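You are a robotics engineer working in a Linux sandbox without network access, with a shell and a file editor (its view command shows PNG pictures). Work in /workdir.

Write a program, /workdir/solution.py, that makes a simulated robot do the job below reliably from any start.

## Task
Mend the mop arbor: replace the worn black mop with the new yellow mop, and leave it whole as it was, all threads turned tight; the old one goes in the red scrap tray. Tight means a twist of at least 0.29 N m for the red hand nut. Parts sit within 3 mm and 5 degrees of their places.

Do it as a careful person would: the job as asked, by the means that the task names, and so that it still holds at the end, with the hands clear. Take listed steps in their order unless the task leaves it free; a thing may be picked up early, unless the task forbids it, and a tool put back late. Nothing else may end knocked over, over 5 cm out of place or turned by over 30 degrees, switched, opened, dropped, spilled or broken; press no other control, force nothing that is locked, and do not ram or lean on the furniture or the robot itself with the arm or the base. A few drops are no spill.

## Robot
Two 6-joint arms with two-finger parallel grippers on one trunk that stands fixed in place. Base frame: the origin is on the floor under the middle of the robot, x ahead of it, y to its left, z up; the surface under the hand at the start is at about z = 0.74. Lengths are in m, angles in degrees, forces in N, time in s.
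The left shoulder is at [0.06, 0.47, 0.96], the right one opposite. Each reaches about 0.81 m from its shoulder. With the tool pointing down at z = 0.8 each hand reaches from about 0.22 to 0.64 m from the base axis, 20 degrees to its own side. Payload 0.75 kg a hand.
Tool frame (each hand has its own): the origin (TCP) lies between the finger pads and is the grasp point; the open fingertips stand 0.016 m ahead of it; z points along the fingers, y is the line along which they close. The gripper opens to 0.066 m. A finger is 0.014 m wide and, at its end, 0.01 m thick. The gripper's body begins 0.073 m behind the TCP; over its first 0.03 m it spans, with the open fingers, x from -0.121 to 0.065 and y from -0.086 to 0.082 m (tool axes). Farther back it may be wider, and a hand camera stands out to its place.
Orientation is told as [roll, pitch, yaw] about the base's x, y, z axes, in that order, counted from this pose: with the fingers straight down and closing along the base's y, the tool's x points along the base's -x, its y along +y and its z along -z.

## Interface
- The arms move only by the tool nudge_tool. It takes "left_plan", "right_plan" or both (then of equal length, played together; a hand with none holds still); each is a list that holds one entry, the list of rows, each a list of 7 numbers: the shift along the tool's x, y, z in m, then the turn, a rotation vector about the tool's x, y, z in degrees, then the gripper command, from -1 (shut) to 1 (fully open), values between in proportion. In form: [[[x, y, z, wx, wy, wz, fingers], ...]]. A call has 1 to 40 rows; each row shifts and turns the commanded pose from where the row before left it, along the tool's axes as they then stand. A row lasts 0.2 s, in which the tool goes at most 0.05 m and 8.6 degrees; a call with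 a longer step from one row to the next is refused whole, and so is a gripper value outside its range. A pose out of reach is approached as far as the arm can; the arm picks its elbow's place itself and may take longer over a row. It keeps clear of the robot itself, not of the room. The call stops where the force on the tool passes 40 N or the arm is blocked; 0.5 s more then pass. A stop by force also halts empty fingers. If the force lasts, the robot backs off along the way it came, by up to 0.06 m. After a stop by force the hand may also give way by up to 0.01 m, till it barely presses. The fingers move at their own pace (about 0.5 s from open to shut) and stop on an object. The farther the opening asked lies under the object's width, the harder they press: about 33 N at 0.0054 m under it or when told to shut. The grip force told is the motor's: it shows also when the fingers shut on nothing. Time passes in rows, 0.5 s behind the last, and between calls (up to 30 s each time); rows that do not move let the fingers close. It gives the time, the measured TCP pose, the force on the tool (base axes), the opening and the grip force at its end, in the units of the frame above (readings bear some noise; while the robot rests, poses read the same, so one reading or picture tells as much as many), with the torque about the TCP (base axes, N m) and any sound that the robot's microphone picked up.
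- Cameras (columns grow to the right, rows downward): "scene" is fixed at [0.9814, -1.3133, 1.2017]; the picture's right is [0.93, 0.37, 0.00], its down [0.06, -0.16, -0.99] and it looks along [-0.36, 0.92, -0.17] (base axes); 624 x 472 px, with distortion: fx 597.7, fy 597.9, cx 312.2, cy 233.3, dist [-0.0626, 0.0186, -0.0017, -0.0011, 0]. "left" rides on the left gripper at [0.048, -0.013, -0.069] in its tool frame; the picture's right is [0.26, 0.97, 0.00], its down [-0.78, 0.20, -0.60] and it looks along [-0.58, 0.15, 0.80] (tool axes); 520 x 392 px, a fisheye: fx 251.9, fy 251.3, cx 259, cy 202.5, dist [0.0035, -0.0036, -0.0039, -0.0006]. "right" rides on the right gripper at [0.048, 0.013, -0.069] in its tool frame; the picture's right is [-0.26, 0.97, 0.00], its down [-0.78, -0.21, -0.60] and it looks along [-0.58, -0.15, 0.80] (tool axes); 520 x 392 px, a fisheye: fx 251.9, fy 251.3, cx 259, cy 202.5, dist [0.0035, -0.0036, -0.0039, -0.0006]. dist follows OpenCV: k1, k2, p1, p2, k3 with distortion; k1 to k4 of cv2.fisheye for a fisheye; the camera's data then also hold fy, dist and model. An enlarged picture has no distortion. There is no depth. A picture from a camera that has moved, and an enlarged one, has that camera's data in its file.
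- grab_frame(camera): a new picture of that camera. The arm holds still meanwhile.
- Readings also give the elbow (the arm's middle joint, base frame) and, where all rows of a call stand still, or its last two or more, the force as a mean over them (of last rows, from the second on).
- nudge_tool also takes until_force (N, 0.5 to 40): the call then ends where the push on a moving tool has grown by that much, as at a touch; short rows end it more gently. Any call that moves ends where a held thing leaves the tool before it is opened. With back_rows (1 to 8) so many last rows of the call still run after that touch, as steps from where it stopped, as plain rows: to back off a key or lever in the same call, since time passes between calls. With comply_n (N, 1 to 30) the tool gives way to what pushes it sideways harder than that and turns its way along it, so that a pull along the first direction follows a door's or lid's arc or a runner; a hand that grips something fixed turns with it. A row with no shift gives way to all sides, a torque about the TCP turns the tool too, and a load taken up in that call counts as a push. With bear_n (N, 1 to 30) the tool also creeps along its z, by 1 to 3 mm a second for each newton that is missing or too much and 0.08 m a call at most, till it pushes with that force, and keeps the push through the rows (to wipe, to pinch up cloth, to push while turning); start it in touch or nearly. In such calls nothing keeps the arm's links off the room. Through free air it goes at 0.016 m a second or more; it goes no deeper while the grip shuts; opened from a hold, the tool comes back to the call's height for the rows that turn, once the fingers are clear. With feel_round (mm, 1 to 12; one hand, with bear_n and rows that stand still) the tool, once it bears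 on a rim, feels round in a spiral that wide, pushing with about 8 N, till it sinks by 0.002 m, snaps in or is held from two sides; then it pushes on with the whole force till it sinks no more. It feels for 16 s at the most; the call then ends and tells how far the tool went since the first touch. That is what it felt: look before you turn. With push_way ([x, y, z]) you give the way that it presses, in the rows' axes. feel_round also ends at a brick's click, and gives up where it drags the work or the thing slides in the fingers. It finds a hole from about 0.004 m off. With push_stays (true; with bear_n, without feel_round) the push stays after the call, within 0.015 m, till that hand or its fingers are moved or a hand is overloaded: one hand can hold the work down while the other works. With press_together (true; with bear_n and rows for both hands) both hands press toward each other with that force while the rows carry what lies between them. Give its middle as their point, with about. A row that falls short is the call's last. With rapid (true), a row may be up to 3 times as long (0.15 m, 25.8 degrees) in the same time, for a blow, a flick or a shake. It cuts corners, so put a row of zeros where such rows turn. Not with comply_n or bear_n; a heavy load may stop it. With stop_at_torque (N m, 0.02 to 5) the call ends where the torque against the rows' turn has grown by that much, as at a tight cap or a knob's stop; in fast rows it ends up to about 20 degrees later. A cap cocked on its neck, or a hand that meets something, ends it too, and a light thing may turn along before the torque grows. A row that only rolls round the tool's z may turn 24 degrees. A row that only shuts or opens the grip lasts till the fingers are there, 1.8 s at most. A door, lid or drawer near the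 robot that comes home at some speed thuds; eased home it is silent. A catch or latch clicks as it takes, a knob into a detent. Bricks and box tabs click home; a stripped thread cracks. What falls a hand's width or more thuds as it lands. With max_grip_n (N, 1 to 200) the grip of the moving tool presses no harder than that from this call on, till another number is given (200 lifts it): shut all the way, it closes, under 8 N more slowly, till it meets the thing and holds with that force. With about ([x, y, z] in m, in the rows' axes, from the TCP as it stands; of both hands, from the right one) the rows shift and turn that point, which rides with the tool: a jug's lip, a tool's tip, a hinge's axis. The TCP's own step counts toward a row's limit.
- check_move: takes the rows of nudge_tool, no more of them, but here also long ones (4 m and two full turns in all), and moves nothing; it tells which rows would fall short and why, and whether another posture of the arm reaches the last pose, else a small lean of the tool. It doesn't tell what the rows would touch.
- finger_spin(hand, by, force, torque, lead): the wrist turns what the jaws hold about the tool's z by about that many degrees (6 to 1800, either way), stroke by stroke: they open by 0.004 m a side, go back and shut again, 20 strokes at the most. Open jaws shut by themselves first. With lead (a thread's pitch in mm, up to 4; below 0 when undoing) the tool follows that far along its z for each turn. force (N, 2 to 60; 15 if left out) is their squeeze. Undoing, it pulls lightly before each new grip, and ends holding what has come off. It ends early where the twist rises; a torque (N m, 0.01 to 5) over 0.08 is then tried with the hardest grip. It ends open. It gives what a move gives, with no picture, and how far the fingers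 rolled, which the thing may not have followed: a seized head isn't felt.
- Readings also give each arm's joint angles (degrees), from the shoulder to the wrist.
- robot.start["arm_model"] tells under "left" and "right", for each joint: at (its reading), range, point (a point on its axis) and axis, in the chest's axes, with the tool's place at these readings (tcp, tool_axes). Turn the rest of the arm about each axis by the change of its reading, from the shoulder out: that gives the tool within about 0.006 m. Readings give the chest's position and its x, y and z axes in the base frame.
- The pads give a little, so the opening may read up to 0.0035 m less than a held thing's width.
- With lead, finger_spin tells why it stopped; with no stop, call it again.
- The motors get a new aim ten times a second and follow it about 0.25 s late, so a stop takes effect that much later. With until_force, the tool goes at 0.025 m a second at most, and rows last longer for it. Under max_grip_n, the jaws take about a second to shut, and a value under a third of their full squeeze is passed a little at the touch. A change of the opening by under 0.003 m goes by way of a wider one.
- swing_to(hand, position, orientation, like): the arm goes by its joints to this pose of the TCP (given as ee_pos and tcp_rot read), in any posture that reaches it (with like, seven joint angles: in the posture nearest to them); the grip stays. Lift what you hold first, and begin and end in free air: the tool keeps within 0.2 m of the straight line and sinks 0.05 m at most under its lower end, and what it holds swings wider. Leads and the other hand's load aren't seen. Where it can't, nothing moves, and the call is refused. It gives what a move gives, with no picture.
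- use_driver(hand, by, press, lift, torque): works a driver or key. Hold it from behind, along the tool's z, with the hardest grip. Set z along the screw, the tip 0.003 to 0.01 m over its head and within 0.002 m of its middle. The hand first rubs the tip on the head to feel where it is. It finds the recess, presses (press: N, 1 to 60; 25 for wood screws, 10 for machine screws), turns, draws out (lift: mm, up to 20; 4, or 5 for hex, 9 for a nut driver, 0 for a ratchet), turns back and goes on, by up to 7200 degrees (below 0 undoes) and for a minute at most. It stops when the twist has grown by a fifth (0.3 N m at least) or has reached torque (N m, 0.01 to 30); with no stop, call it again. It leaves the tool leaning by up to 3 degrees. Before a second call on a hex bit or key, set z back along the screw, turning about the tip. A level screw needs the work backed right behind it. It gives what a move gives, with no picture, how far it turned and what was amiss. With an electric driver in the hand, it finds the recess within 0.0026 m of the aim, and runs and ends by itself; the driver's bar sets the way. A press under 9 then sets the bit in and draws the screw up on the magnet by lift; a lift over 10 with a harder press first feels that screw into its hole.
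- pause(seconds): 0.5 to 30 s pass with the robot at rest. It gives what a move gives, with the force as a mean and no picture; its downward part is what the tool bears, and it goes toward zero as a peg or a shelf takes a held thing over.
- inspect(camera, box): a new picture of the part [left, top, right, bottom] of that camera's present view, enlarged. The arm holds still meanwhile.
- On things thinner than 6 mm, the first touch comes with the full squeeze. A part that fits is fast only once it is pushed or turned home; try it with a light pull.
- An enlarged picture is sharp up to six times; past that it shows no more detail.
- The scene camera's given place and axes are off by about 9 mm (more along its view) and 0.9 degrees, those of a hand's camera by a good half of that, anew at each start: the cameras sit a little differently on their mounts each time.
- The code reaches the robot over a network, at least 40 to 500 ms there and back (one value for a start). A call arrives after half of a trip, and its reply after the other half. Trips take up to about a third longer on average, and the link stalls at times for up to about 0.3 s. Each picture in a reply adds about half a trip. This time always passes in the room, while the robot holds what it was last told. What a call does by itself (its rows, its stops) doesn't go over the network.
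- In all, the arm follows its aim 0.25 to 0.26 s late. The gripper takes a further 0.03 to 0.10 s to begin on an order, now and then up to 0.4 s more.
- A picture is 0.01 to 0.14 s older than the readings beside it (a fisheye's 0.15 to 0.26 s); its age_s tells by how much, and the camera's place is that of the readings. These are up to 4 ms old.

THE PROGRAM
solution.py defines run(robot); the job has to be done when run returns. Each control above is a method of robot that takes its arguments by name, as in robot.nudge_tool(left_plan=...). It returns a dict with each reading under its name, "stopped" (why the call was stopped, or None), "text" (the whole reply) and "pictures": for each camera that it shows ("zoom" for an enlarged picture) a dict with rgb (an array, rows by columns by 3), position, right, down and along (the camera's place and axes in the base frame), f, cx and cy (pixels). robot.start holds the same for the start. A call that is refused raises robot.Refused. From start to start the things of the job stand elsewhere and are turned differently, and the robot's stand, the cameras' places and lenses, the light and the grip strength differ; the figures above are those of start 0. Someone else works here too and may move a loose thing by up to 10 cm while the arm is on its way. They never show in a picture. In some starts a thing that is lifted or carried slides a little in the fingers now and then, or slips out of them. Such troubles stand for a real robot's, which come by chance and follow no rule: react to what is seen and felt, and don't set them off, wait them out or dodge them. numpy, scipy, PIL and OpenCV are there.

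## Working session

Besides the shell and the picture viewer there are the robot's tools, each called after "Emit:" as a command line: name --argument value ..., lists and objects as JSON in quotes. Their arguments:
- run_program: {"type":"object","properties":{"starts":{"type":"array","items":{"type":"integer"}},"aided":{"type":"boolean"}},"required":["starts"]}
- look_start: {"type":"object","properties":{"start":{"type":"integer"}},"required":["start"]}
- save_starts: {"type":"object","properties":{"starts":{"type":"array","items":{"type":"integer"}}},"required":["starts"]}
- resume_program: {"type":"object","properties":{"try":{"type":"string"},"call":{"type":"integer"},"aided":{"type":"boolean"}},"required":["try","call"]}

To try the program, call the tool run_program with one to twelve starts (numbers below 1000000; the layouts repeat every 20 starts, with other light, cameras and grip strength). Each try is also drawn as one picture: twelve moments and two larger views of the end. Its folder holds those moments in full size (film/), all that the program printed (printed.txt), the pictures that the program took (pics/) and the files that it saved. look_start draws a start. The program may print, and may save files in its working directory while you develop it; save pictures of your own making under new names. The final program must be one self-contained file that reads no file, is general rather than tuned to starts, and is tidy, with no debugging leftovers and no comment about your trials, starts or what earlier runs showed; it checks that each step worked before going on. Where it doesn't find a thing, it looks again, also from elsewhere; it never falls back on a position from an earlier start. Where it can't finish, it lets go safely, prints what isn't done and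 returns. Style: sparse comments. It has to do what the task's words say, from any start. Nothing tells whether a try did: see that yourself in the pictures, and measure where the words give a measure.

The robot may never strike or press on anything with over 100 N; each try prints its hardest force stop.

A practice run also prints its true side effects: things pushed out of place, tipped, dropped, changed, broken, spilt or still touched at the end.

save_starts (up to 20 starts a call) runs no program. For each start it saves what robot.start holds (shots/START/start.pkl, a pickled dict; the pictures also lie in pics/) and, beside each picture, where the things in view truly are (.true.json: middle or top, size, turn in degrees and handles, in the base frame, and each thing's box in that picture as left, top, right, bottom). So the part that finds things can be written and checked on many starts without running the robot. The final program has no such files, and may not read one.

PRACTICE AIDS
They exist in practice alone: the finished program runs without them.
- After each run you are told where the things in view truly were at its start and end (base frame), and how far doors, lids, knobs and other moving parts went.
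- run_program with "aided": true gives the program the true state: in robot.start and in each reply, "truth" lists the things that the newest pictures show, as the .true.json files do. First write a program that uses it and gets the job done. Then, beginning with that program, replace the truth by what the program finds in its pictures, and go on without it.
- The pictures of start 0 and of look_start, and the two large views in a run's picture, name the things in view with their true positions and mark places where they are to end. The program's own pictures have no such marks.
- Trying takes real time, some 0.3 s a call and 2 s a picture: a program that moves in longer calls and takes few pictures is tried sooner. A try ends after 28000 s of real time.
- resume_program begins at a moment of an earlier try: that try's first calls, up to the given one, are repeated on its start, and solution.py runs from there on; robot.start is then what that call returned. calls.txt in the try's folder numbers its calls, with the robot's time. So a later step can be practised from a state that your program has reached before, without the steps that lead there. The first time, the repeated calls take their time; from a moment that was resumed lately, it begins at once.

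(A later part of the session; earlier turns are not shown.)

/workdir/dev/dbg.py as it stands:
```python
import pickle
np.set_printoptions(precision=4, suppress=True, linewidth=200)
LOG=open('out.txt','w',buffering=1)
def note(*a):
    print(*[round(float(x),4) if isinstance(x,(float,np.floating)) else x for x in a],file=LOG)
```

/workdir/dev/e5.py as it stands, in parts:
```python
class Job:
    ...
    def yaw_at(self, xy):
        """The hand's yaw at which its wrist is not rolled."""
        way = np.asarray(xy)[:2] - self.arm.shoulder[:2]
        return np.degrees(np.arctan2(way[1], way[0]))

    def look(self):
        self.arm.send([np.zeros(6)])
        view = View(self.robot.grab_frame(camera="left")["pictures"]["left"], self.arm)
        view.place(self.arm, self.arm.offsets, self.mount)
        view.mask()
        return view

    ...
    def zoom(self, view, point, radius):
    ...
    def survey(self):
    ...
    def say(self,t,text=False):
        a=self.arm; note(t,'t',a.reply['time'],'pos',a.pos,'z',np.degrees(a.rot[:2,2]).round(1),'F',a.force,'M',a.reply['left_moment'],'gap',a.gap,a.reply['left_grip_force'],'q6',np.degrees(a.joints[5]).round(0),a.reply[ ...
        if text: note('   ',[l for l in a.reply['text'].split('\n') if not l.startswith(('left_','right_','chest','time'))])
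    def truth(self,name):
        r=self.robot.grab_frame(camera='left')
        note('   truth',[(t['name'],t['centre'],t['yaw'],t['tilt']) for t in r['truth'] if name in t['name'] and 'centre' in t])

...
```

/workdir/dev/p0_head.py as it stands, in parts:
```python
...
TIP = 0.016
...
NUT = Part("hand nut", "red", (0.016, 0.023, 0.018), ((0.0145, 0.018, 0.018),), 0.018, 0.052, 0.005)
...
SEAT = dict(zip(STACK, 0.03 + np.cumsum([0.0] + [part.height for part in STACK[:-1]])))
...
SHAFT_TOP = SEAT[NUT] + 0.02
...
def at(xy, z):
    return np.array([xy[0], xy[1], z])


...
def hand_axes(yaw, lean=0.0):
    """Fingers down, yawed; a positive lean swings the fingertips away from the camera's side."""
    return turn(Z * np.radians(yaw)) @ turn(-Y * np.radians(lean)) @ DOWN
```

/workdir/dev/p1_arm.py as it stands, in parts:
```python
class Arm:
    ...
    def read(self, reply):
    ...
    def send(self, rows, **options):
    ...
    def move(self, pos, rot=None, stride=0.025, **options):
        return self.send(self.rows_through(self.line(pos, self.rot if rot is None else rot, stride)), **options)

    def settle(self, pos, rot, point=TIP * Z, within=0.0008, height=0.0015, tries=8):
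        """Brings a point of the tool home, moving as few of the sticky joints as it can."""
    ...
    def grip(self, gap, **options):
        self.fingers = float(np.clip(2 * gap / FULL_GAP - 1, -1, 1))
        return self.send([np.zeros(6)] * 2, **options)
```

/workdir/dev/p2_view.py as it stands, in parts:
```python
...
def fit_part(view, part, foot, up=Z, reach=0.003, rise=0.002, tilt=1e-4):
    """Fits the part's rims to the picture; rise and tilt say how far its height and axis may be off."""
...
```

```bash
cd /workdir/dev && cat p2_view.py p3_cal.py
```

```text
class View:
    """A picture of the hand camera, with the arm's joint angles when it was taken."""

    def __init__(self, picture, arm):
        self.rgb, self.joints, self.gap = picture["rgb"], arm.joints.copy(), arm.gap
        self.focal = np.array([picture["f"], picture.get("fy", picture["f"])])
        self.middle = np.array([picture["cx"], picture["cy"]])
        self.fisheye = picture["dist"] if picture.get("model") == "fisheye" else None
        axes = np.stack([picture["right"], picture["down"], picture["along"]], 1)
        self.mount_pos = arm.read_rot.T @ (picture["position"] - arm.read_pos)
        self.mount_rot = arm.read_rot.T @ Rotation.from_matrix(axes).as_matrix()
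        self.smooth = cv2.GaussianBlur(self.rgb.astype(np.float32), (0, 0), 0.7)

    def place(self, arm, offsets, mount):
        self.tool_pos, self.tool_rot, _ = arm.forward(self.joints + offsets)
        self.pos = self.tool_pos + self.tool_rot @ (self.mount_pos + mount[:3])
        self.rot = self.tool_rot @ turn(mount[3:]) @ self.mount_rot

    def mask(self, margin=3):
        """Marks the pixels that show neither a finger nor the lens's border."""
        clear = np.zeros(self.rgb.shape[:2], np.float32)
        clear[2:-2, 2:-2] = 1
        if self.fisheye is not None:
            rows, columns = np.indices(clear.shape)
            clear[np.hypot(columns - self.middle[0], rows - self.middle[1]) > 0.485 * clear.shape[1]] = 0
        for side in (1, -1):
            corners = (FINGER + [0, self.gap / 2, 0]) * [1, side, 1]
            if self.fisheye is None:
                corners = corners[corners[:, 2] > -0.056]
            edges = corners[:, None, None] + (corners[None, :, None] - corners[:, None, None]) * np.linspace(0, 1, 6)[:, None]
            pixels = self.project(edges.reshape(-1, 3) @ self.tool_rot.T + self.tool_pos)
            cv2.fillConvexPoly(clear, cv2.convexHull(np.clip(pixels, -9000, 9000).astype(np.int32)), 0)
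        self.clear = cv2.erode(clear, np.ones((2 * margin + 1, 2 * margin + 1)))

    def bend(self, theta):
        return theta * (1 + sum(k * theta ** (2 * i + 2) for i, k in enumerate(self.fisheye)))

    def project(self, points):
        local = (points - self.pos) @ self.rot
        if self.fisheye is None:
            return local[..., :2] / np.maximum(local[..., 2:], 1e-3) * self.focal + self.middle
        theta = np.minimum(np.arctan2(norm(local[..., :2]), local[..., 2]), 1.5)
        return unit(local[..., :2]) * self.bend(theta)[..., None] * self.focal + self.middle

    def sight(self, pixels):
        """Directions in the camera's own axes."""
        flat = (pixels - self.middle) / self.focal
        if self.fisheye is None:
            return unit(np.concatenate([flat, np.ones_like(flat[..., :1])], -1))
        theta = bent = np.minimum(norm(flat), 1.3)
        for _ in range(5):
            theta = theta + bent - self.bend(theta)
        return np.concatenate([unit(flat) * np.sin(theta)[..., None], np.cos(theta)[..., None]], -1)

    def sample(self, pixels):
        pixels = pixels.astype(np.float32)
        return (cv2.remap(self.smooth, pixels, None, cv2.INTER_LINEAR),
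                cv2.remap(self.clear, pixels, None, cv2.INTER_LINEAR) > 0.99)

    def from_above(self, grid, z):
        """The picture laid out on a level plane, and which of its cells are seen."""
        return self.sample(self.project(np.dstack([grid, np.full(grid.shape[:2], z)])))


def make_grid(low, high, cell):
    return np.stack(np.meshgrid(np.arange(low[0], high[0], cell), np.arange(low[1], high[1], cell), indexing="ij"), -1)


def colour_share(rgb, colour):
    """How well each pixel has that colour, from 0 to 1. The table's colour is (1, 1, 1)."""
    r, g, b = np.moveaxis(rgb + 0.02, -1, 0)
    top, low = np.maximum(np.maximum(r, g), b), np.minimum(np.minimum(r, g), b)

    def over(value, limit, width):
        return np.clip((value - limit) / width + 0.5, 0, 1)

    if colour == "red":
        return over(1 - g / r, 0.25, 0.2) * over(b / g, 0.68, 0.2) * over(r, 0.3, 0.1)
    if colour == "yellow":
        return over(1 - b / g, 0.35, 0.2) * over(g / r, 0.7, 0.08) * over(r, 0.5, 0.2)
    if colour == "brass":
        return over(1 - b / g, 0.2, 0.2) * over(g / r, 0.55, 0.1) * over(r / g, 0.97, 0.05)
    if colour == "brown":
        return over(1 - b / g, 0.3, 0.2) * over(r / g, 1.4, 0.15) * over(r, 0.25, 0.1)
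    if colour == "blue":
        return over(1 - r / b, 0.35, 0.2) * over(b, 0.3, 0.1)
    if colour == "black":
        return over(-top, -0.4, 0.15) * over(low / top, 0.5, 0.2)
    grey = over(low / top, 0.7, 0.15)
    return grey * over(low, 0.6, 0.2) if colour == "white" else grey


def ring_kernel(inner, outer, cell):
    reach = int(outer / cell) + 2
    offsets = np.stack(np.mgrid[-reach:reach + 1, -reach:reach + 1], -1) * cell
    r = norm(offsets)
    kernel = np.clip(np.minimum(r - inner, outer - r) / cell + 0.5, 0, 1)
    return (kernel / kernel.sum()).astype(np.float32), np.arctan2(offsets[..., 1], offsets[..., 0]).astype(np.float32)


def spread(image, kernel):
    return cv2.filter2D(image.astype(np.float32), -1, kernel, borderType=cv2.BORDER_CONSTANT)


def colour_map(view, part, grid, foot, white):
    """How much each cell looks like the middle of a ring of the part's colour."""
    cell = grid[1, 0, 0] - grid[0, 0, 0]
    inner, outer, level = part.band
    rgb, seen = view.from_above(grid, foot + level)
    share = colour_share(rgb / white, part.colour) * seen

    def mean(low, high, least):
        kernel = ring_kernel(low, high, cell)[0]
        return spread(share, kernel) / np.maximum(spread(seen, kernel), least)

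    score = mean(inner, outer, 0.6)
    if part.colour not in ("white", "steel"):
        score -= 2 * mean(part.radius * 1.25, part.radius * 1.25 + 0.012, 0.2) + mean(-1, inner * 0.5, 0.2)
    return score


def rim_map(view, part, grid, foot):
    """How much each cell looks like the middle of the part's rims."""
    cell = grid[1, 0, 0] - grid[0, 0, 0]
    score = 0
    for radius, level, _ in part.rims:
        rgb, seen = view.from_above(grid, foot + level)
        seen = cv2.erode(seen.astype(np.float32), np.ones((3, 3)))
        rgb = np.log(rgb + 20)
        dx, dy = cv2.Sobel(rgb, -1, 0, 1), cv2.Sobel(rgb, -1, 1, 0)
        strength = (dx * dx + dy * dy).sum(2) + 0.25
        kernel, way = ring_kernel(radius - cell, radius + cell, cell)
        along = spread(seen * (dx * dx - dy * dy).sum(2) / strength, kernel * np.cos(2 * way))
        across = spread(seen * 2 * (dx * dy).sum(2) / strength, kernel * np.sin(2 * way))
        score = score + (along + across) / np.maximum(spread(seen, kernel), 0.5)
    return score / len(part.rims)


def rim_points(view, foot, up, rim):
    """Points of a rim's outline, with their outward directions and heights."""
    radius, top, bottom = rim
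    turns = np.linspace(0, 2 * np.pi, 72, endpoint=False)[:, None]
    first = unit(np.cross(Y, up))
    out = np.cos(turns) * first + np.sin(turns) * np.cross(up, first)
    level = np.where(out @ (view.pos - foot) > radius, bottom, top)
    return foot + radius * out + level[:, None] * up, out, level


def rim_edges(view, part, foot, up, reach):
    """The edges near the part's rims: sight lines, each with its rim's radius, height and number."""
    found, total = [], 0
    for number, rim in enumerate(part.rims):
        points, out, level = rim_points(view, foot, up, rim)
        pixels = view.project(points)
        tangent = unit(view.project(points + 1e-4 * np.cross(up, out)) - pixels)
        normal = tangent[:, ::-1] * [1, -1]
        width = np.clip(reach * view.focal[0] / norm(foot - view.pos), 2.0, 14.0)
        steps = np.arange(-width - 1, width + 1.01, 0.5)
        profile, seen = view.sample(pixels[:, None] + steps[:, None] * normal[:, None])
        slope = norm(profile[:, 2:] - profile[:, :-2])
        peak = slope[:, 1:-1].argmax(1) + 1
        before, top, after = (slope[np.arange(len(peak)), peak + i] for i in (-1, 0, 1))
        shift = steps[peak + 1] + 0.25 * (before - after) / np.minimum(before - 2 * top + after, -1e-3)
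        good = seen.all(1) & (top > 2.5) & (top >= before) & (top >= after)
        total += seen.all(1).sum()
        sight = view.sight(pixels + shift[:, None] * normal)
        found.append(np.c_[sight, np.full(len(level), rim[0]), level, np.full(len(level), number)][good])
    return np.vstack(found), total


def rim_misses(view, edges, foot, up):
    """How far each sight line passes from its rim, in pixels."""
    lines = edges[:, :3] @ view.rot.T
    fall = lines @ up
    far = ((foot - view.pos) @ up + edges[:, 4]) / fall
    out = view.pos + far[:, None] * lines - foot - edges[:, 4:5] * up
    slant = np.hypot(1, (unit(out) * lines).sum(1) / fall)
    return (norm(out) - edges[:, 3]) / (far * slant) * view.focal[0]


@dataclass
class Fit:
    foot: np.ndarray
    up: np.ndarray
    share: float
    count: int

    @property
    def good(self):
        return self.share > 0.5 and self.count > 25


def fit_part(view, part, foot, up=Z, reach=0.003, rise=0.002, tilt=1e-4):
    """Fits the part's rims to the picture; rise and tilt say how far its height and axis may be off."""
    first = unit(np.cross(Y, up))
    basis = np.array([first, np.cross(up, first), up])
    pivot = part.rims[-1][1]

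    def pose(x):
        axis = unit(up + tilt * x[3:] @ basis[:2])
        return foot + pivot * (up - axis) + (x[:3] * [0.01, 0.01, rise]) @ basis, axis

    x = np.zeros(5)
    for width in (reach, reach / 2, 0.0008, 0.0005):
        edges, total = rim_edges(view, part, *pose(x), width)
        if len(edges) < 12:
            return Fit(foot, up, 0.0, 0)
        x = least_squares(lambda v: np.r_[rim_misses(view, edges, *pose(v)), np.repeat(v, 8) * 0.25], x,
                          loss="cauchy", f_scale=0.5 if width < reach else 1.5, max_nfev=25).x
    limit = max(0.8, 0.0005 * view.focal[0] / norm(foot - view.pos))
    count = int((abs(rim_misses(view, edges, *pose(x))) < limit).sum())
    return Fit(*pose(x), count / max(total, 1), count)


def table_colour(view):
    rgb, seen = view.from_above(make_grid(*WORK_AREA, 0.006), TABLE)
    rgb = rgb[seen]
    rgb = rgb[(rgb.min(1) > 0.7 * rgb.max(1)) & (rgb.min(1) > 70)]
    return np.median(rgb, 0) if len(rgb) > 50 else np.full(3, 160.0)


def spot(view, part, foot, least=0.65):
    """The rough place of a coloured part, or None."""
    grid = make_grid(*WORK_AREA, 0.002)
    score = colour_map(view, part, grid, foot, table_colour(view))
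    if score.max() < least:
        return None
    near = norm(grid - grid[np.unravel_index(score.argmax(), score.shape)]) < 0.02
    return grid[near & (score > score.max() - 0.04)].mean(0)


def calibrate(arm, views):
    """Finds the joint offsets, the camera's mount, the table's height and the arbor's and new mop's places."""
    spreads = np.r_[np.radians([0.01, 2, 2, 2, 2, 2]), np.full(3, 0.005), np.radians([0.5, 0.5, 0.5]), 0.005]

    def apply(x):
        values = x[:13] * spreads
        for view in views:
            view.place(arm, values[:6], values[6:12])
        table = TABLE + values[12]
        arbor, new = x[13:15] / 100, x[15:17] / 100
        return {NUT: at(arbor, table + SEAT[NUT]), TOP_MOP: at(arbor, table + SEAT[WHITE]), YELLOW: at(new, table)}

    apply(np.zeros(17))
    sights, places = [], {NUT: [], YELLOW: []}
    for view in views:
        view.mask(10)
        for part, foot in ((NUT, TABLE + SEAT[NUT]), (YELLOW, TABLE)):
            place = spot(view, part, foot)
            if place is not None:
                places[part].append(place)
                sights.append((view, part, view.sight(view.project(at(place, foot + part.band[2])))))
    if len(places[NUT]) < 4 or len(places[YELLOW]) < 2:
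        raise Trouble("the arbor and the new mop were not seen well enough")

    def rough(x):
        feet = apply(x)
        misses = [(unit(feet[part] + part.band[2] * Z - view.pos) - view.rot @ sight) * 100 for view, part, sight in sights]
        return np.r_[np.concatenate(misses), x[:13] * 0.5]

    x = np.r_[np.zeros(13), np.median(places[NUT], 0) * 100, np.median(places[YELLOW], 0) * 100]
    for scale in (3.0, 0.7):
        x = least_squares(rough, x, loss="cauchy", f_scale=scale, max_nfev=30).x

    def fine(x):
        feet = apply(x)
        misses = [rim_misses(view, edges, feet[part], Z) for view, part, edges in rims]
        return np.r_[np.concatenate(misses), np.repeat(x[:13], 16) * 0.25]

    rims = []
    for part, foot in apply(x).items():
        for view in views:
            view.mask()
            fit = fit_part(view, part, foot, reach=0.005, rise=0.004, tilt=0.01)
            if fit.good and norm(fit.foot - foot) < 0.012:
                rims.append((view, part, rim_edges(view, part, fit.foot, fit.up, 0.0005)[0]))
    if len(rims) < 10:
        raise Trouble("the arbor and the new mop were not seen well enough")
    for scale in (2.0, 0.5):
        x = least_squares(fine, x, loss="cauchy", f_scale=scale, max_nfev=20).x
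    if np.median(abs(fine(x))) > 0.8:
        raise Trouble("the pictures do not agree with each other")
    values, feet = x[:13] * spreads, apply(x)
    note("calibrated", len(sights), len(rims), np.median(abs(fine(x))), np.degrees(values[:6]), values[6:9] * 1000, np.degrees(values[9:12]), feet[NUT], feet[YELLOW])
    return values[:6], values[6:12], feet[YELLOW][2], feet[NUT][:2], feet[YELLOW][:2]
```

```bash
cd /workdir/dev && cat p4_map.py e5.py tb.py mont.py
```

```text
def free_room(views, table):
    """For each cell of the work area, the distance to anything that is not bare table."""
    cell = 0.003
    grid = make_grid(*WORK_AREA, cell)
    bare, looks = np.zeros(grid.shape[:2]), np.zeros(grid.shape[:2])
    for view in views:
        rgb, seen = view.from_above(grid, table)
        rgb = np.log((rgb + 5) / (table_colour(view) + 5))
        light = cv2.medianBlur(rgb.mean(2).astype(np.float32), 3)
        step = cv2.morphologyEx(light, cv2.MORPH_GRADIENT, np.ones((3, 3)))
        odd = (np.ptp(rgb, axis=2) > 0.15) | (light < -0.8) | (step > 0.2)
        inside = cv2.erode(seen.astype(np.uint8), np.ones((5, 5))) > 0
        weight = inside * ((view.pos[2] - table) / norm(np.dstack([grid, np.full(seen.shape, table)]) - view.pos)) ** 4
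        bare += weight * (cv2.dilate((odd & inside).astype(np.uint8), np.ones((3, 3))) == 0)
        looks += weight
    free = (bare > 0.6 * looks) & (looks > 0.1)
    count, labels, stats, _ = cv2.connectedComponentsWithStats((~free).astype(np.uint8))
    free |= (stats[:, cv2.CC_STAT_AREA] < 40)[labels]
    return grid, cv2.distanceTransform(np.pad(free, 1).astype(np.uint8), cv2.DIST_L2, 5)[1:-1, 1:-1] * cell


def find_tray(views, table):
    """The middle of the red tray and the turn of its sides, or None."""
    cell = 0.002
    grid = make_grid(WORK_AREA[0], np.add(WORK_AREA[1], 0.08), cell)
    red, looks = np.zeros(grid.shape[:2]), np.zeros(grid.shape[:2])
    for view in views:
        rgb, seen = view.from_above(grid, table + TRAY_HEIGHT)
        red += seen * colour_share(rgb / table_colour(view), "red")
        looks += seen
    offsets = np.stack(np.mgrid[-75:76, -75:76], -1) * cell
    balance, best = (2 * red - looks) / np.maximum(looks, 1), (0.0, None, None)
    for yaw in np.radians(np.arange(0, 90, 3)):
        beyond = abs(offsets @ turn(yaw * Z)[:2, :2]).max(2) - TRAY_WIDTH / 2
        inner, outer = (beyond < 0) & (beyond > -0.015), (beyond >= 0) & (beyond < 0.01)
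        score = spread(balance, (inner / inner.sum() - outer / outer.sum()).astype(np.float32)) / 2
        if score.max() > best[0]:
            best = score.max(), grid[np.unravel_index(score.argmax(), score.shape)], yaw
    note("tray", best)
    return best[1:] if best[0] > 0.45 else None


class Job:
    def __init__(self, robot):
        self.robot = robot
        self.arm = Arm(robot, "left")
        self.mount = np.zeros(6)
        self.table = TABLE

    def yaw_at(self, xy):
        """The hand's yaw at which its wrist is not rolled."""
        way = np.asarray(xy)[:2] - self.arm.shoulder[:2]
        return np.degrees(np.arctan2(way[1], way[0]))

    def look(self):
        self.arm.send([np.zeros(6)])
        view = View(self.robot.grab_frame(camera="left")["pictures"]["left"], self.arm)
        view.place(self.arm, self.arm.offsets, self.mount)
        view.mask()
        return view

    def look_from(self, xy, z, roll=0.0, lean=0.0):
        self.arm.move(at(xy, z), hand_axes(self.yaw_at(xy) + roll, lean), 0.035)
        return self.look()

    def zoom(self, view, point, radius):
        pixel = view.project(point)
        half = np.clip(radius * view.focal[0] / norm(point - view.pos), 30, 150)
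        pixel = np.clip(pixel, half, np.array(view.rgb.shape[1::-1]) - half)
        box = [int(v) for v in np.r_[pixel - half, pixel + half]]
        close = View(self.robot.inspect(camera="left", box=box)["pictures"]["zoom"], self.arm)
        close.place(self.arm, self.arm.offsets, self.mount)
        close.mask()
        return close

    def survey(self):
        other = Arm(self.robot, "right")
        other.move(at(other.shoulder[:2] + [0.27, 0.17], 1.08), hand_axes(30), 0.035)
        views = [self.look_from((0.36,0.30),1.08,20,-8), self.look_from((0.40,0.22),1.05,20,-15)]
        A=[p for p in (spot(v,NUT,TABLE+SEAT[NUT]) for v in views) if p is not None][-1]
        Yw=[p for p in (spot(v,YELLOW,TABLE) for v in views) if p is not None][0]
        views += [self.look_from(Yw,1.0,0,-10), self.look_from((A+Yw)/2,1.03,50,0)]
        for z,roll,lean in [(1.02,110,0),(0.98,55,0),(0.98,-70,0),(0.98,0,15),(0.98,0,-18),(0.96,0,0)]:
            views.append(self.look_from(A,z,roll,lean))
        self.arm.offsets,self.mount,self.table,self.axis,self.new=calibrate(self.arm,views)
        self.arm.read(self.arm.reply)

    def say(self,t,text=False):
        a=self.arm; note(t,'t',a.reply['time'],'pos',a.pos,'z',np.degrees(a.rot[:2,2]).round(1),'F',a.force,'M',a.reply['left_moment'],'gap',a.gap,a.reply['left_grip_force'],'q6',np.degrees(a.joints[5]).round(0),a.reply['stopped'])
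        if text: note('   ',[l for l in a.reply['text'].split('\n') if not l.startswith(('left_','right_','chest','time'))])
    def truth(self,name):
        r=self.robot.grab_frame(camera='left')
        note('   truth',[(t['name'],t['centre'],t['yaw'],t['tilt']) for t in r['truth'] if name in t['name'] and 'centre' in t])

def run(robot):
    j=Job(robot); j.survey(); a=j.arm
    R=hand_axes(j.yaw_at(j.axis))
    note('settled',a.settle(at(j.axis,j.table+SHAFT_TOP+0.03),R)); j.say('over')
    v=j.look(); f=fit_part(v,NUT,at(j.axis,j.table+SEAT[NUT])); note(f)
    c=j.zoom(v,f.foot+0.018*Z,0.04); f2=fit_part(c,NUT,f.foot); note(f2)
    pickle.dump((vars(v),vars(c),vars(f),vars(f2)),open('nut.pkl','wb'))
    j.axis=f.foot[:2]
    for g in (0.066,0.033,0):
        a.grip(g); v=j.look(); c=j.zoom(v,a.pos+TIP*a.rot[:,2],0.045 if g>0.05 else 0.025); pickle.dump((vars(v),vars(c)),open(f'tip{g}.pkl','wb'))
    a.grip(0.066)
    P=f.foot+(0.004+TIP)*Z
    a.move(P,R,0.008); j.say('down'); note('settled',a.settle(P,R)); j.say('down')
    a.grip(0,max_grip_n=15); j.say('gripped',1); j.truth('nut')
    for by in (-90,-270,-360):
        a.read(robot.finger_spin(hand='left',by=by,lead=-2.5,force=25,torque=1.0)); j.say('spin',1); j.truth('nut')
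import pickle,types,sys
src=''.join(open(f'/workdir/dev/{n}.py').read() for n in ['p0_head','p1_arm','p2_view','p3_cal','p4_map'])
exec(src)
np.set_printoptions(precision=4, suppress=True, linewidth=170)
def fake(st): return types.SimpleNamespace(start=st)
def old(s):
    st,log=pickle.load(open(f'/workdir/runs/005_start{s}/log.pkl','rb')); arm=Arm(fake(st),'left'); V=[]
    for o in log[5:]:
        arm.read(o); v=View(o['pictures']['left'],arm); v.place(arm,np.zeros(6),np.zeros(6)); v.mask(10); V.append(v)
    T={t['name']:np.array(t['centre']) for t in st['truth'] if 'centre' in t}
    return arm,V,T
def white_of(v):
    rgb,seen=v.from_above(make_grid([0.25,0.1],[0.55,0.5],0.005),TABLE); return np.median(rgb[seen],0)
note=print
def VW(d):
    v=View.__new__(View); v.__dict__.update(d); return v
import sys,cv2,numpy as np,os
out,cols,w=sys.argv[1],int(sys.argv[2]),int(sys.argv[3]); fs=sys.argv[4:]
ims=[]
for f in fs:
    i=cv2.imread(f); s=w/max(i.shape[:2]); i=cv2.resize(i,None,fx=s,fy=s,interpolation=cv2.INTER_AREA if s<1 else cv2.INTER_CUBIC)
    cv2.putText(i,os.path.basename(f)[:-4],(3,14),0,0.45,(0,255,255),1); ims.append(i)
h=max(i.shape[0] for i in ims)
ims=[cv2.copyMakeBorder(i,0,h-i.shape[0],0,w-i.shape[1],0) for i in ims]
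while len(ims)%cols: ims.append(np.zeros_like(ims[0]))
cv2.imwrite(out,np.vstack([np.hstack(ims[i:i+cols]) for i in range(0,len(ims),cols)]))
```

View /workdir/start0/pics/000_scene.png

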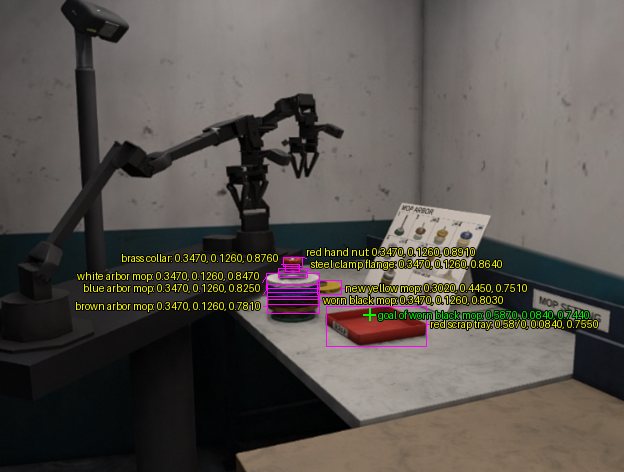

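```bash
cd /workdir/runs/010_start8 && ls . pics film | head -100; cat out.txt; cat calls.txt | head -50; cat printed.txt | head; cat ../009_start8/out.txt
```

```text
.:
calls.txt
film
film.png
nut.pkl
out.txt
pics
printed.txt
solution.py
tip0.033.pkl
tip0.066.pkl
tip0.pkl

film:
00_0s.png
01_6s.png
02_12s.png
03_26s.png
04_31s.png
05_37s.png
06_46s.png
07_52s.png
08_58s.png
09_97s.png
10_158s.png
11_158s.png

pics:
000_left.json
000_left.png
000_right.json
000_right.png
000_scene.json
000_scene.png
004_left.json
004_left.png
008_left.json
008_left.png
011_left.json
011_left.png
015_left.json
015_left.png
018_left.json
018_left.png
022_left.json
022_left.png
026_left.json
026_left.png
030_left.json
030_left.png
033_left.json
033_left.png
037_left.json
037_left.png
041_left.json
041_left.png
042_zoom.json
042_zoom.png
045_left.json
045_left.png
046_zoom.json
046_zoom.png
050_left.json
050_left.png
051_zoom.json
051_zoom.png
054_left.json
054_left.png
055_zoom.json
055_zoom.png
061_left.json
061_left.png
064_left.json
064_left.png
067_left.json
067_left.png
070_left.json
070_left.png
calibrated 16 16 0.1805 [ 0.      0.7647  0.0076 -4.9068  0.1496 -0.6026] [ 6.7907  1.5507 -3.0832] [-0.1527 -0.1165  0.0154] [0.3544 0.1371 0.879 ] [0.3055 0.3565 0.737 ]
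settled True
over t 45.6 pos [0.3545 0.1372 0.9298] z [-0.3 -0.1] F [ 7.7 -9.3  0.3] M [0.1, 0.0, 0.07] gap 0.0659 0.0 q6 0.0 None
Fit(foot=array([0.3554, 0.1363, 0.8771]), up=array([-0.,  0.,  1.]), share=np.float64(1.0), count=72)
Fit(foot=array([0.356 , 0.1362, 0.8768]), up=array([-0.,  0.,  1.]), share=np.float64(0.9861111111111112), count=71)
down t 57.7 pos [0.3565 0.1369 0.901 ] z [ 0.4 -0.2] F [ 2.1 -1.1  3.7] M [0.01, 0.1, -0.08] gap 0.0659 0.0 q6 0.0 None
settled True
down t 58.8 pos [0.355  0.1367 0.8964] z [0.  0.3] F [0.2 1.8 2.1] M [-0.04, 0.02, -0.09] gap 0.0659 0.0 q6 1.0 None
gripped t 60.6 pos [0.3548 0.1367 0.8961] z [0.1 0.4] F [-0.04  1.21  2.69] M [-0.09, -0.15, -0.11] gap 0.0511 12.3 q6 1.0 None
    ["left joints allow a turn about the tool's z of: [170.0, -170.0]"]
   truth [('red hand nut', [0.347, 0.126, 0.891], -45.0, 0)]
spin t 68.7 pos [0.3536 0.1364 0.8961] z [-0.1  0.5] F [ 2.29 -1.63  2.35] M [0.12, 0.04, -0.04] gap 0.0651 0.0 q6 91.0 None
    ['fingers rolled: -90.0', 'strokes: 2']
   truth [('red hand nut', [0.347, 0.126, 0.891], 40.0, 0)]
spin t 96.5 pos [0.3544 0.1368 0.8953] z [-0.1  0.4] F [-4.   1.2  1. ] M [0.11, -0.65, 0.05] gap 0.0502 21.9 q6 175.0 the arm has no room for the strokes
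    ['fingers rolled: -63.0', 'strokes: 4', 'stopped: the arm has no room for the strokes']
   truth [('red hand nut', [0.347, 0.126, 0.892], 100.0, 0)]
spin t 157.9 pos [0.3538 0.1352 0.8847] z [-0.9  0.2] F [ 1.96 -1.01  1.67] M [0.09, 0.0, -0.14] gap 0.0659 0.1 q6 112.0 None
    ['fingers rolled: -57.0', 'strokes: 3']
   truth [('red hand nut', [0.347, 0.126, 0.892], 154.0, 0)]
1 2.2 s nudge_tool
2 3.6 s nudge_tool
3 4.4 s nudge_tool
4 4.6 s grab_frame
5 6.0 s nudge_tool
6 6.8 s nudge_tool
7 7.0 s grab_frame
8 9.2 s nudge_tool
9 10.1 s nudge_tool
10 10.2 s grab_frame
11 12.4 s nudge_tool
12 13.3 s nudge_tool
13 13.4 s grab_frame
14 16.0 s nudge_tool
15 16.9 s nudge_tool
16 17.0 s grab_frame
17 19.8 s nudge_tool
18 20.6 s nudge_tool
19 20.8 s grab_frame
20 25.9 s nudge_tool
21 26.7 s nudge_tool
22 26.9 s grab_frame
23 30.1 s nudge_tool
24 30.9 s nudge_tool
25 31.1 s grab_frame
26 33.2 s nudge_tool
27 34.1 s nudge_tool
28 34.2 s grab_frame
29 35.8 s nudge_tool
30 36.7 s nudge_tool
31 36.8 s grab_frame
32 45.6 s nudge_tool
33 46.4 s nudge_tool
34 46.6 s grab_frame
35 46.8 s inspect
36 48.0 s nudge_tool
37 48.9 s nudge_tool
38 49.0 s grab_frame
39 49.3 s inspect
40 50.6 s nudge_tool
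41 51.5 s nudge_tool
42 51.6 s grab_frame
43 51.9 s inspect
44 53.2 s nudge_tool
45 54.1 s nudge_tool
46 54.2 s grab_frame
47 54.5 s inspect
48 56.0 s nudge_tool
49 57.7 s nudge_tool
50 58.8 s nudge_tool
calibrated 16 16 0.1754 [-0.      0.6617  0.0809 -4.8442  0.1319 -0.6104] [ 6.7603  1.4528 -3.1362] [-0.1762 -0.1014  0.0127] [0.354  0.1369 0.8795] [0.3051 0.3562 0.7375]
```

```bash
cd /workdir/runs/010_start8/pics && python3 ../../../dev/mont.py /tmp/m.png 4 400 $(ls *left*.png *zoom*.png 2>/dev/null | head -20); cat ../../../shots/0/pics/000_left.true.json | head -c 2500
```

```text
{"time_s": 0.0, "things": [{"name": "brown arbor mop", "centre": [0.347, 0.126, 0.781], "size": [0.14, 0.14, 0.022], "yaw": -45.0, "tilt": 0, "foot_top_z": [0.77, 0.792], "box": [173, 29, 220, 103]}, {"name": "new yellow mop", "centre": [0.302, 0.445, 0.751], "size": [0.14, 0.14, 0.022], "yaw": -168.0, "tilt": 0, "foot_top_z": [0.74, 0.762], "box": [316, 57, 396, 138]}, {"name": "blue arbor mop", "centre": [0.347, 0.126, 0.825], "size": [0.14, 0.14, 0.022], "yaw": -45.0, "tilt": 0, "foot_top_z": [0.814, 0.836], "box": [169, 29, 217, 108]}, {"name": "white arbor mop", "centre": [0.347, 0.126, 0.847], "size": [0.14, 0.14, 0.022], "yaw": -45.0, "tilt": 0, "foot_top_z": [0.836, 0.858], "box": [108, 24, 215, 131]}, {"name": "steel clamp flange", "centre": [0.347, 0.126, 0.864], "size": [0.08, 0.08, 0.012], "yaw": -45.0, "tilt": 0, "foot_top_z": [0.858, 0.87], "box": [125, 47, 189, 113]}, {"name": "brass collar", "centre": [0.347, 0.126, 0.876], "size": [0.036, 0.036, 0.012], "yaw": -45.0, "tilt": 0, "foot_top_z": [0.87, 0.882]}, {"name": "red hand nut", "centre": [0.347, 0.126, 0.891], "size": [0.052, 0.051, 0.018], "yaw": -45.0, "tilt": 0, "foot_top_z": [0.882, 0.9], "box": [124, 62, 169, 108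]}, {"name": "worn black mop", "centre": [0.347, 0.126, 0.803], "size": [0.14, 0.14, 0.022], "yaw": -45.0, "tilt": 0, "foot_top_z": [0.792, 0.814], "box": [177, 31, 218, 104]}, {"name": "red scrap tray", "top": [0.587, 0.084, 0.744], "size": [0.184, 0.184], "yaw": -45.0}, {"name": "red scrap tray", "centre": [0.587, 0.084, 0.755], "size": [0.19, 0.19, 0.03], "yaw": -45.0, "tilt": 0, "foot_top_z": [0.74, 0.77], "box": [105, 119, 204, 231]}]}
```

View /tmp/m.png

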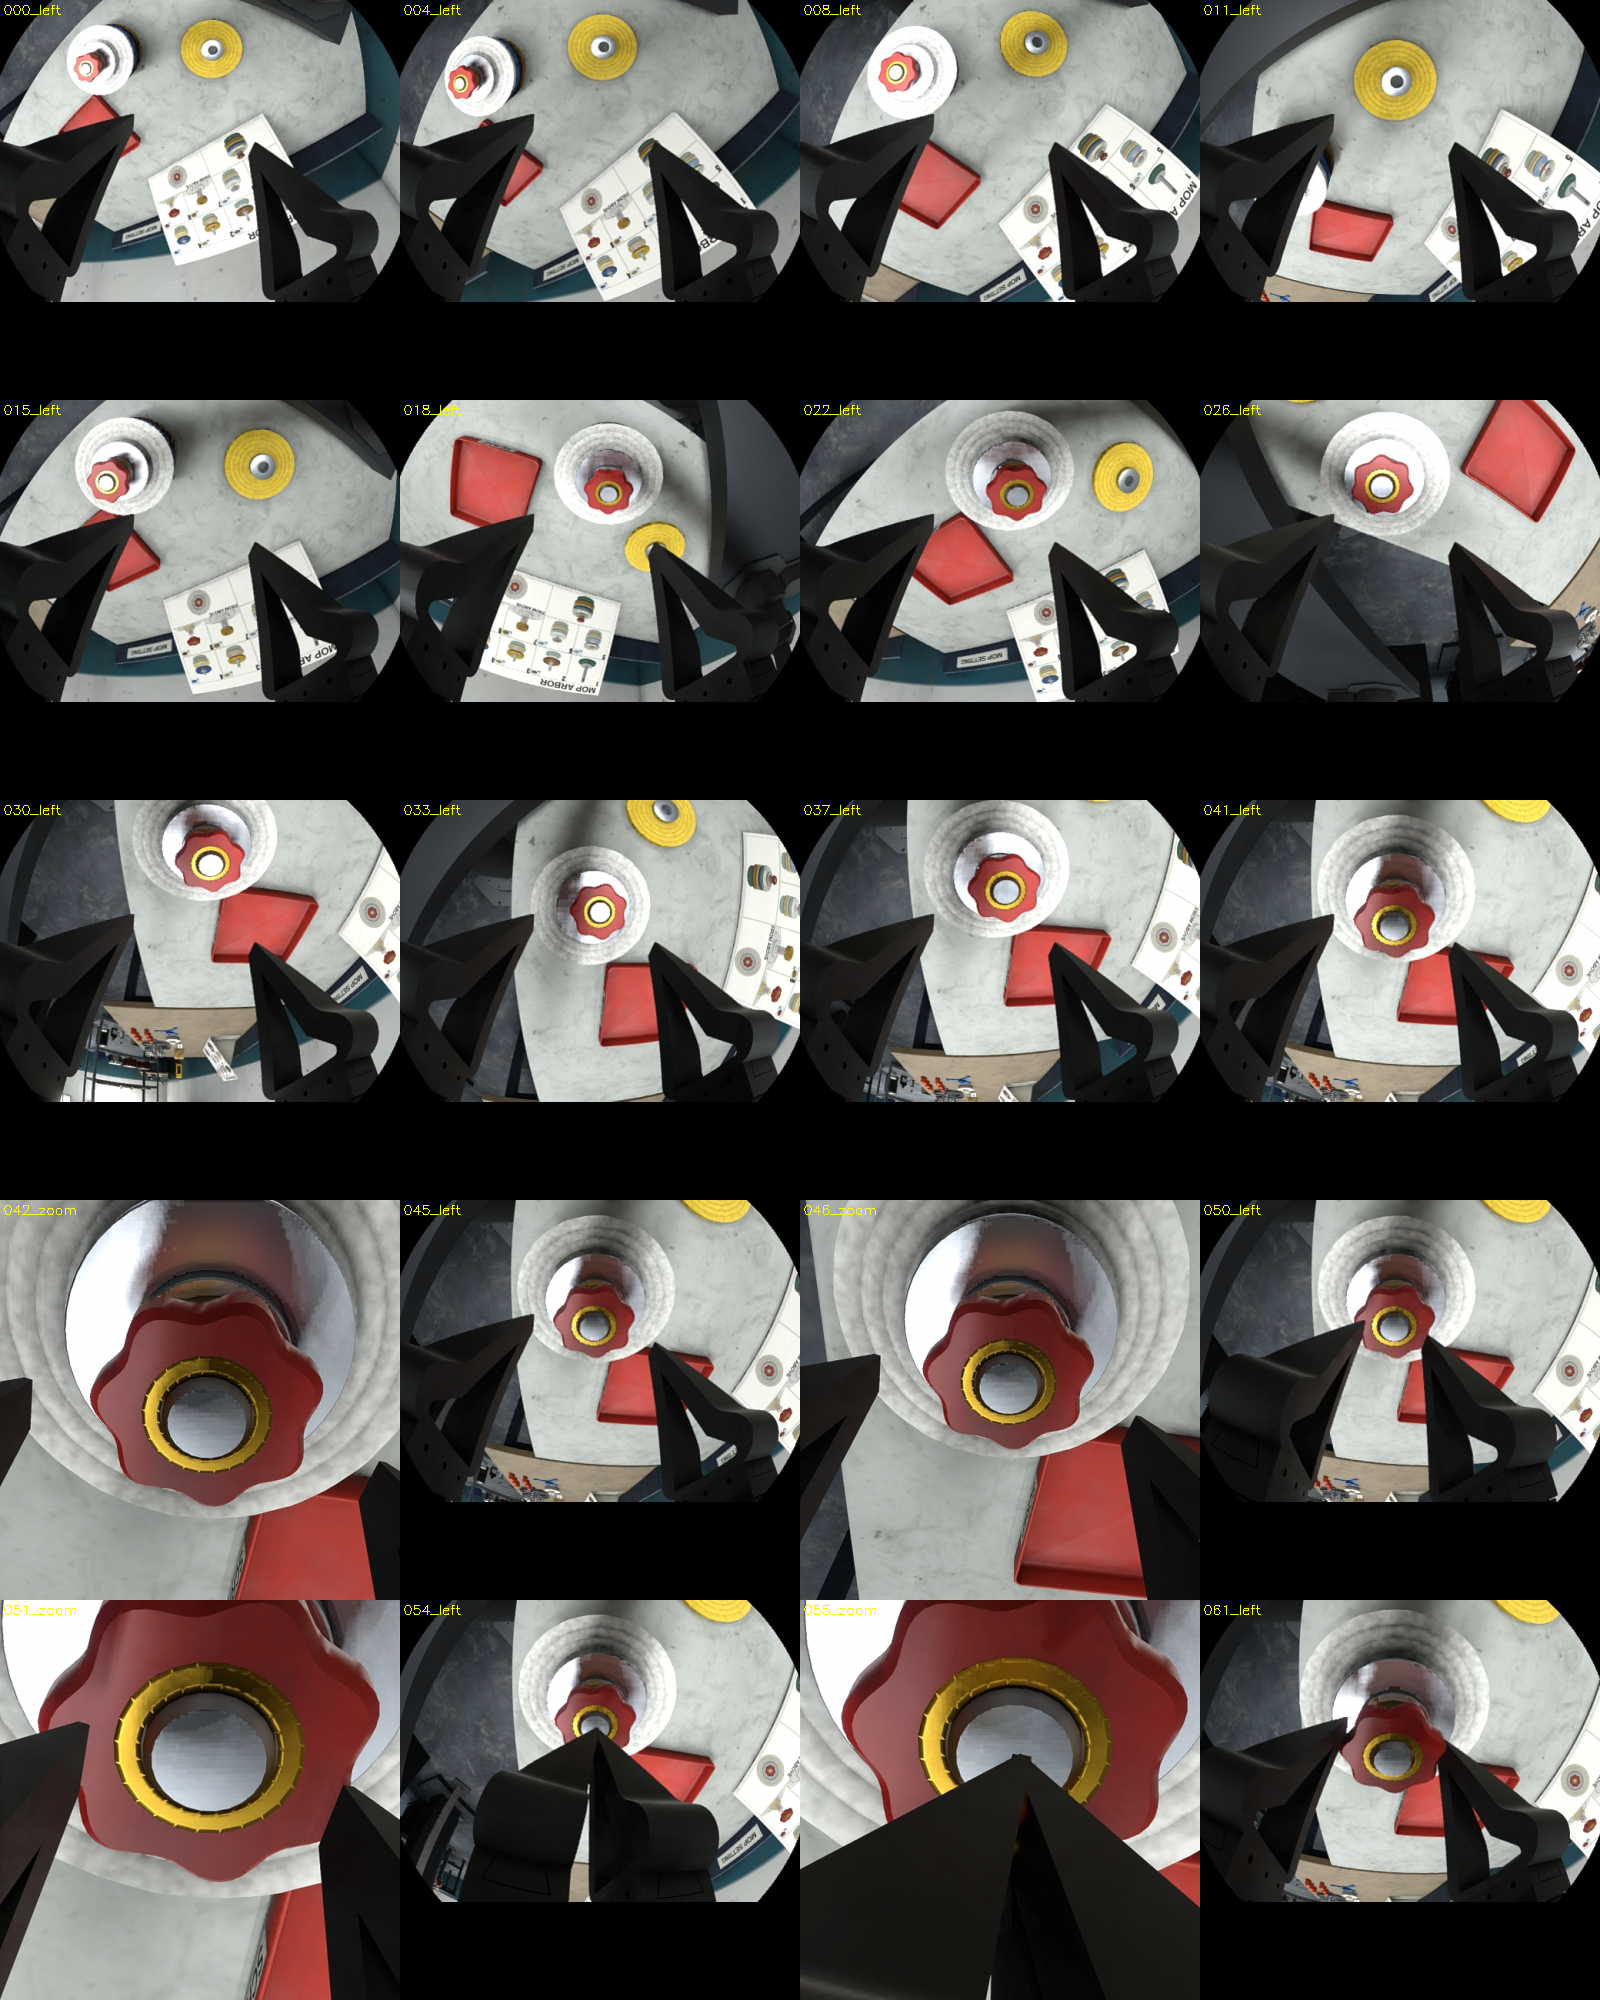

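```bash
cd /workdir/dev && python3 - <<'E'
s=open('e5.py').read()
head=s[:s.index('def run(robot):')]
open('e_job.py','w').write(head)
open('e6.py','w').write('''
def run(robot):
    j=Job(robot); j.survey(); a=j.arm
    yaw=j.yaw_at(j.axis)
    R=hand_axes(yaw)
    a.settle(at(j.axis,j.table+SHAFT_TOP+0.03),R); j.say('over')
    v=j.look(); f=fit_part(v,NUT,at(j.axis,j.table+SEAT[NUT])); note(f)
    def roll(deg,pitch=0.0,step=20,**o):
        n=int(np.ceil(abs(deg)/step)); return a.send([[0,0,pitch*deg/360/n,0,0,deg/n]]*n,**o)
    foot=f.foot
    for k in range(10):
        roll(np.degrees(a.joints[5])+150); j.say('back')
        R=hand_axes(yaw-150)
        P=foot+(0.005+TIP)*Z
        note('settled',a.settle(P,R)); j.say('down')
        v=j.look(); f=fit_part(v,NUT,foot); note(f); 
        a.grip(0,max_grip_n=200); j.say('gripped')
        roll(-300,0.002); j.say('turned',1); j.truth('nut')
        z0=a.pos[2]
        a.send([[0,0,-0.004,0,0,0]]*2+[[0]*6]*2); j.say('pulled'); j.truth('nut')
        if a.pos[2]-z0>0.004:
            a.send([[0,0,-0.004,0,0,0]]*2+[[0]*6]*2); j.say('pulled more'); j.truth('nut')
            if a.pos[2]-z0>0.011: break
            a.send([[0,0,0.004,0,0,0]]*2)
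        a.send([[0,0,0.004,0,0,0]]*2); j.say('unpulled')
        a.grip(0.066); j.say('open')
        foot=f.foot+0.0017*Z
    a.move(a.pos+0.02*Z); v=j.look(); j.zoom(v,a.pos+TIP*a.rot[:,2],0.045); j.truth('nut')
''')
E
cat p0_head.py dbg.py p1_arm.py p2_view.py p3_cal.py e_job.py e6.py > ../solution.py
```

```text
(no output)
```

Emit:
run_program --starts '[8]' --aided true

```text
start 8: the program ran to its end; ended at 232 s after 176 calls; force stops 0; side effects: none; picture: runs/011_start8/film.png
truly, at the start (base frame, m): brown arbor mop middle [0.347, 0.126, 0.781], turned -45.0 degrees; new yellow mop middle [0.304, 0.347, 0.751], turned 31.0 degrees; blue arbor mop middle [0.347, 0.126, 0.825], turned -45.0 degrees; white arbor mop middle [0.347, 0.126, 0.847], turned -45.0 degrees; steel clamp flange middle [0.347, 0.126, 0.864], turned -45.0 degrees; brass collar middle [0.347, 0.126, 0.876], turned -45.0 degrees; red hand nut middle [0.347, 0.126, 0.891], turned -45.0 degrees; worn black mop middle [0.347, 0.126, 0.803], turned -45.0 degrees; red scrap tray top [0.587, 0.084, 0.744], turned -45.0 degrees; red scrap tray middle [0.587, 0.084, 0.755], turned -45.0 degrees
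truly, at the end (base frame, m): brown arbor mop middle [0.347, 0.126, 0.781], turned -45.0 degrees; new yellow mop middle [0.304, 0.347, 0.751], turned 31.0 degrees; blue arbor mop middle [0.347, 0.126, 0.825], turned -45.0 degrees; white arbor mop middle [0.347, 0.126, 0.847], turned -45.0 degrees; steel clamp flange middle [0.347, 0.126, 0.864], turned -45.0 degrees; brass collar middle [0.347, 0.126, 0.876], turned -45.0 degrees; red hand nut middle [0.347, 0.126, 0.894], turned -45.0 degrees; worn black mop middle [0.347, 0.126, 0.803], turned -45.0 degrees; red scrap tray top [0.587, 0.084, 0.744], turned -45.0 degrees; red scrap tray middle [0.587, 0.084, 0.755], turned -45.0 degrees
```

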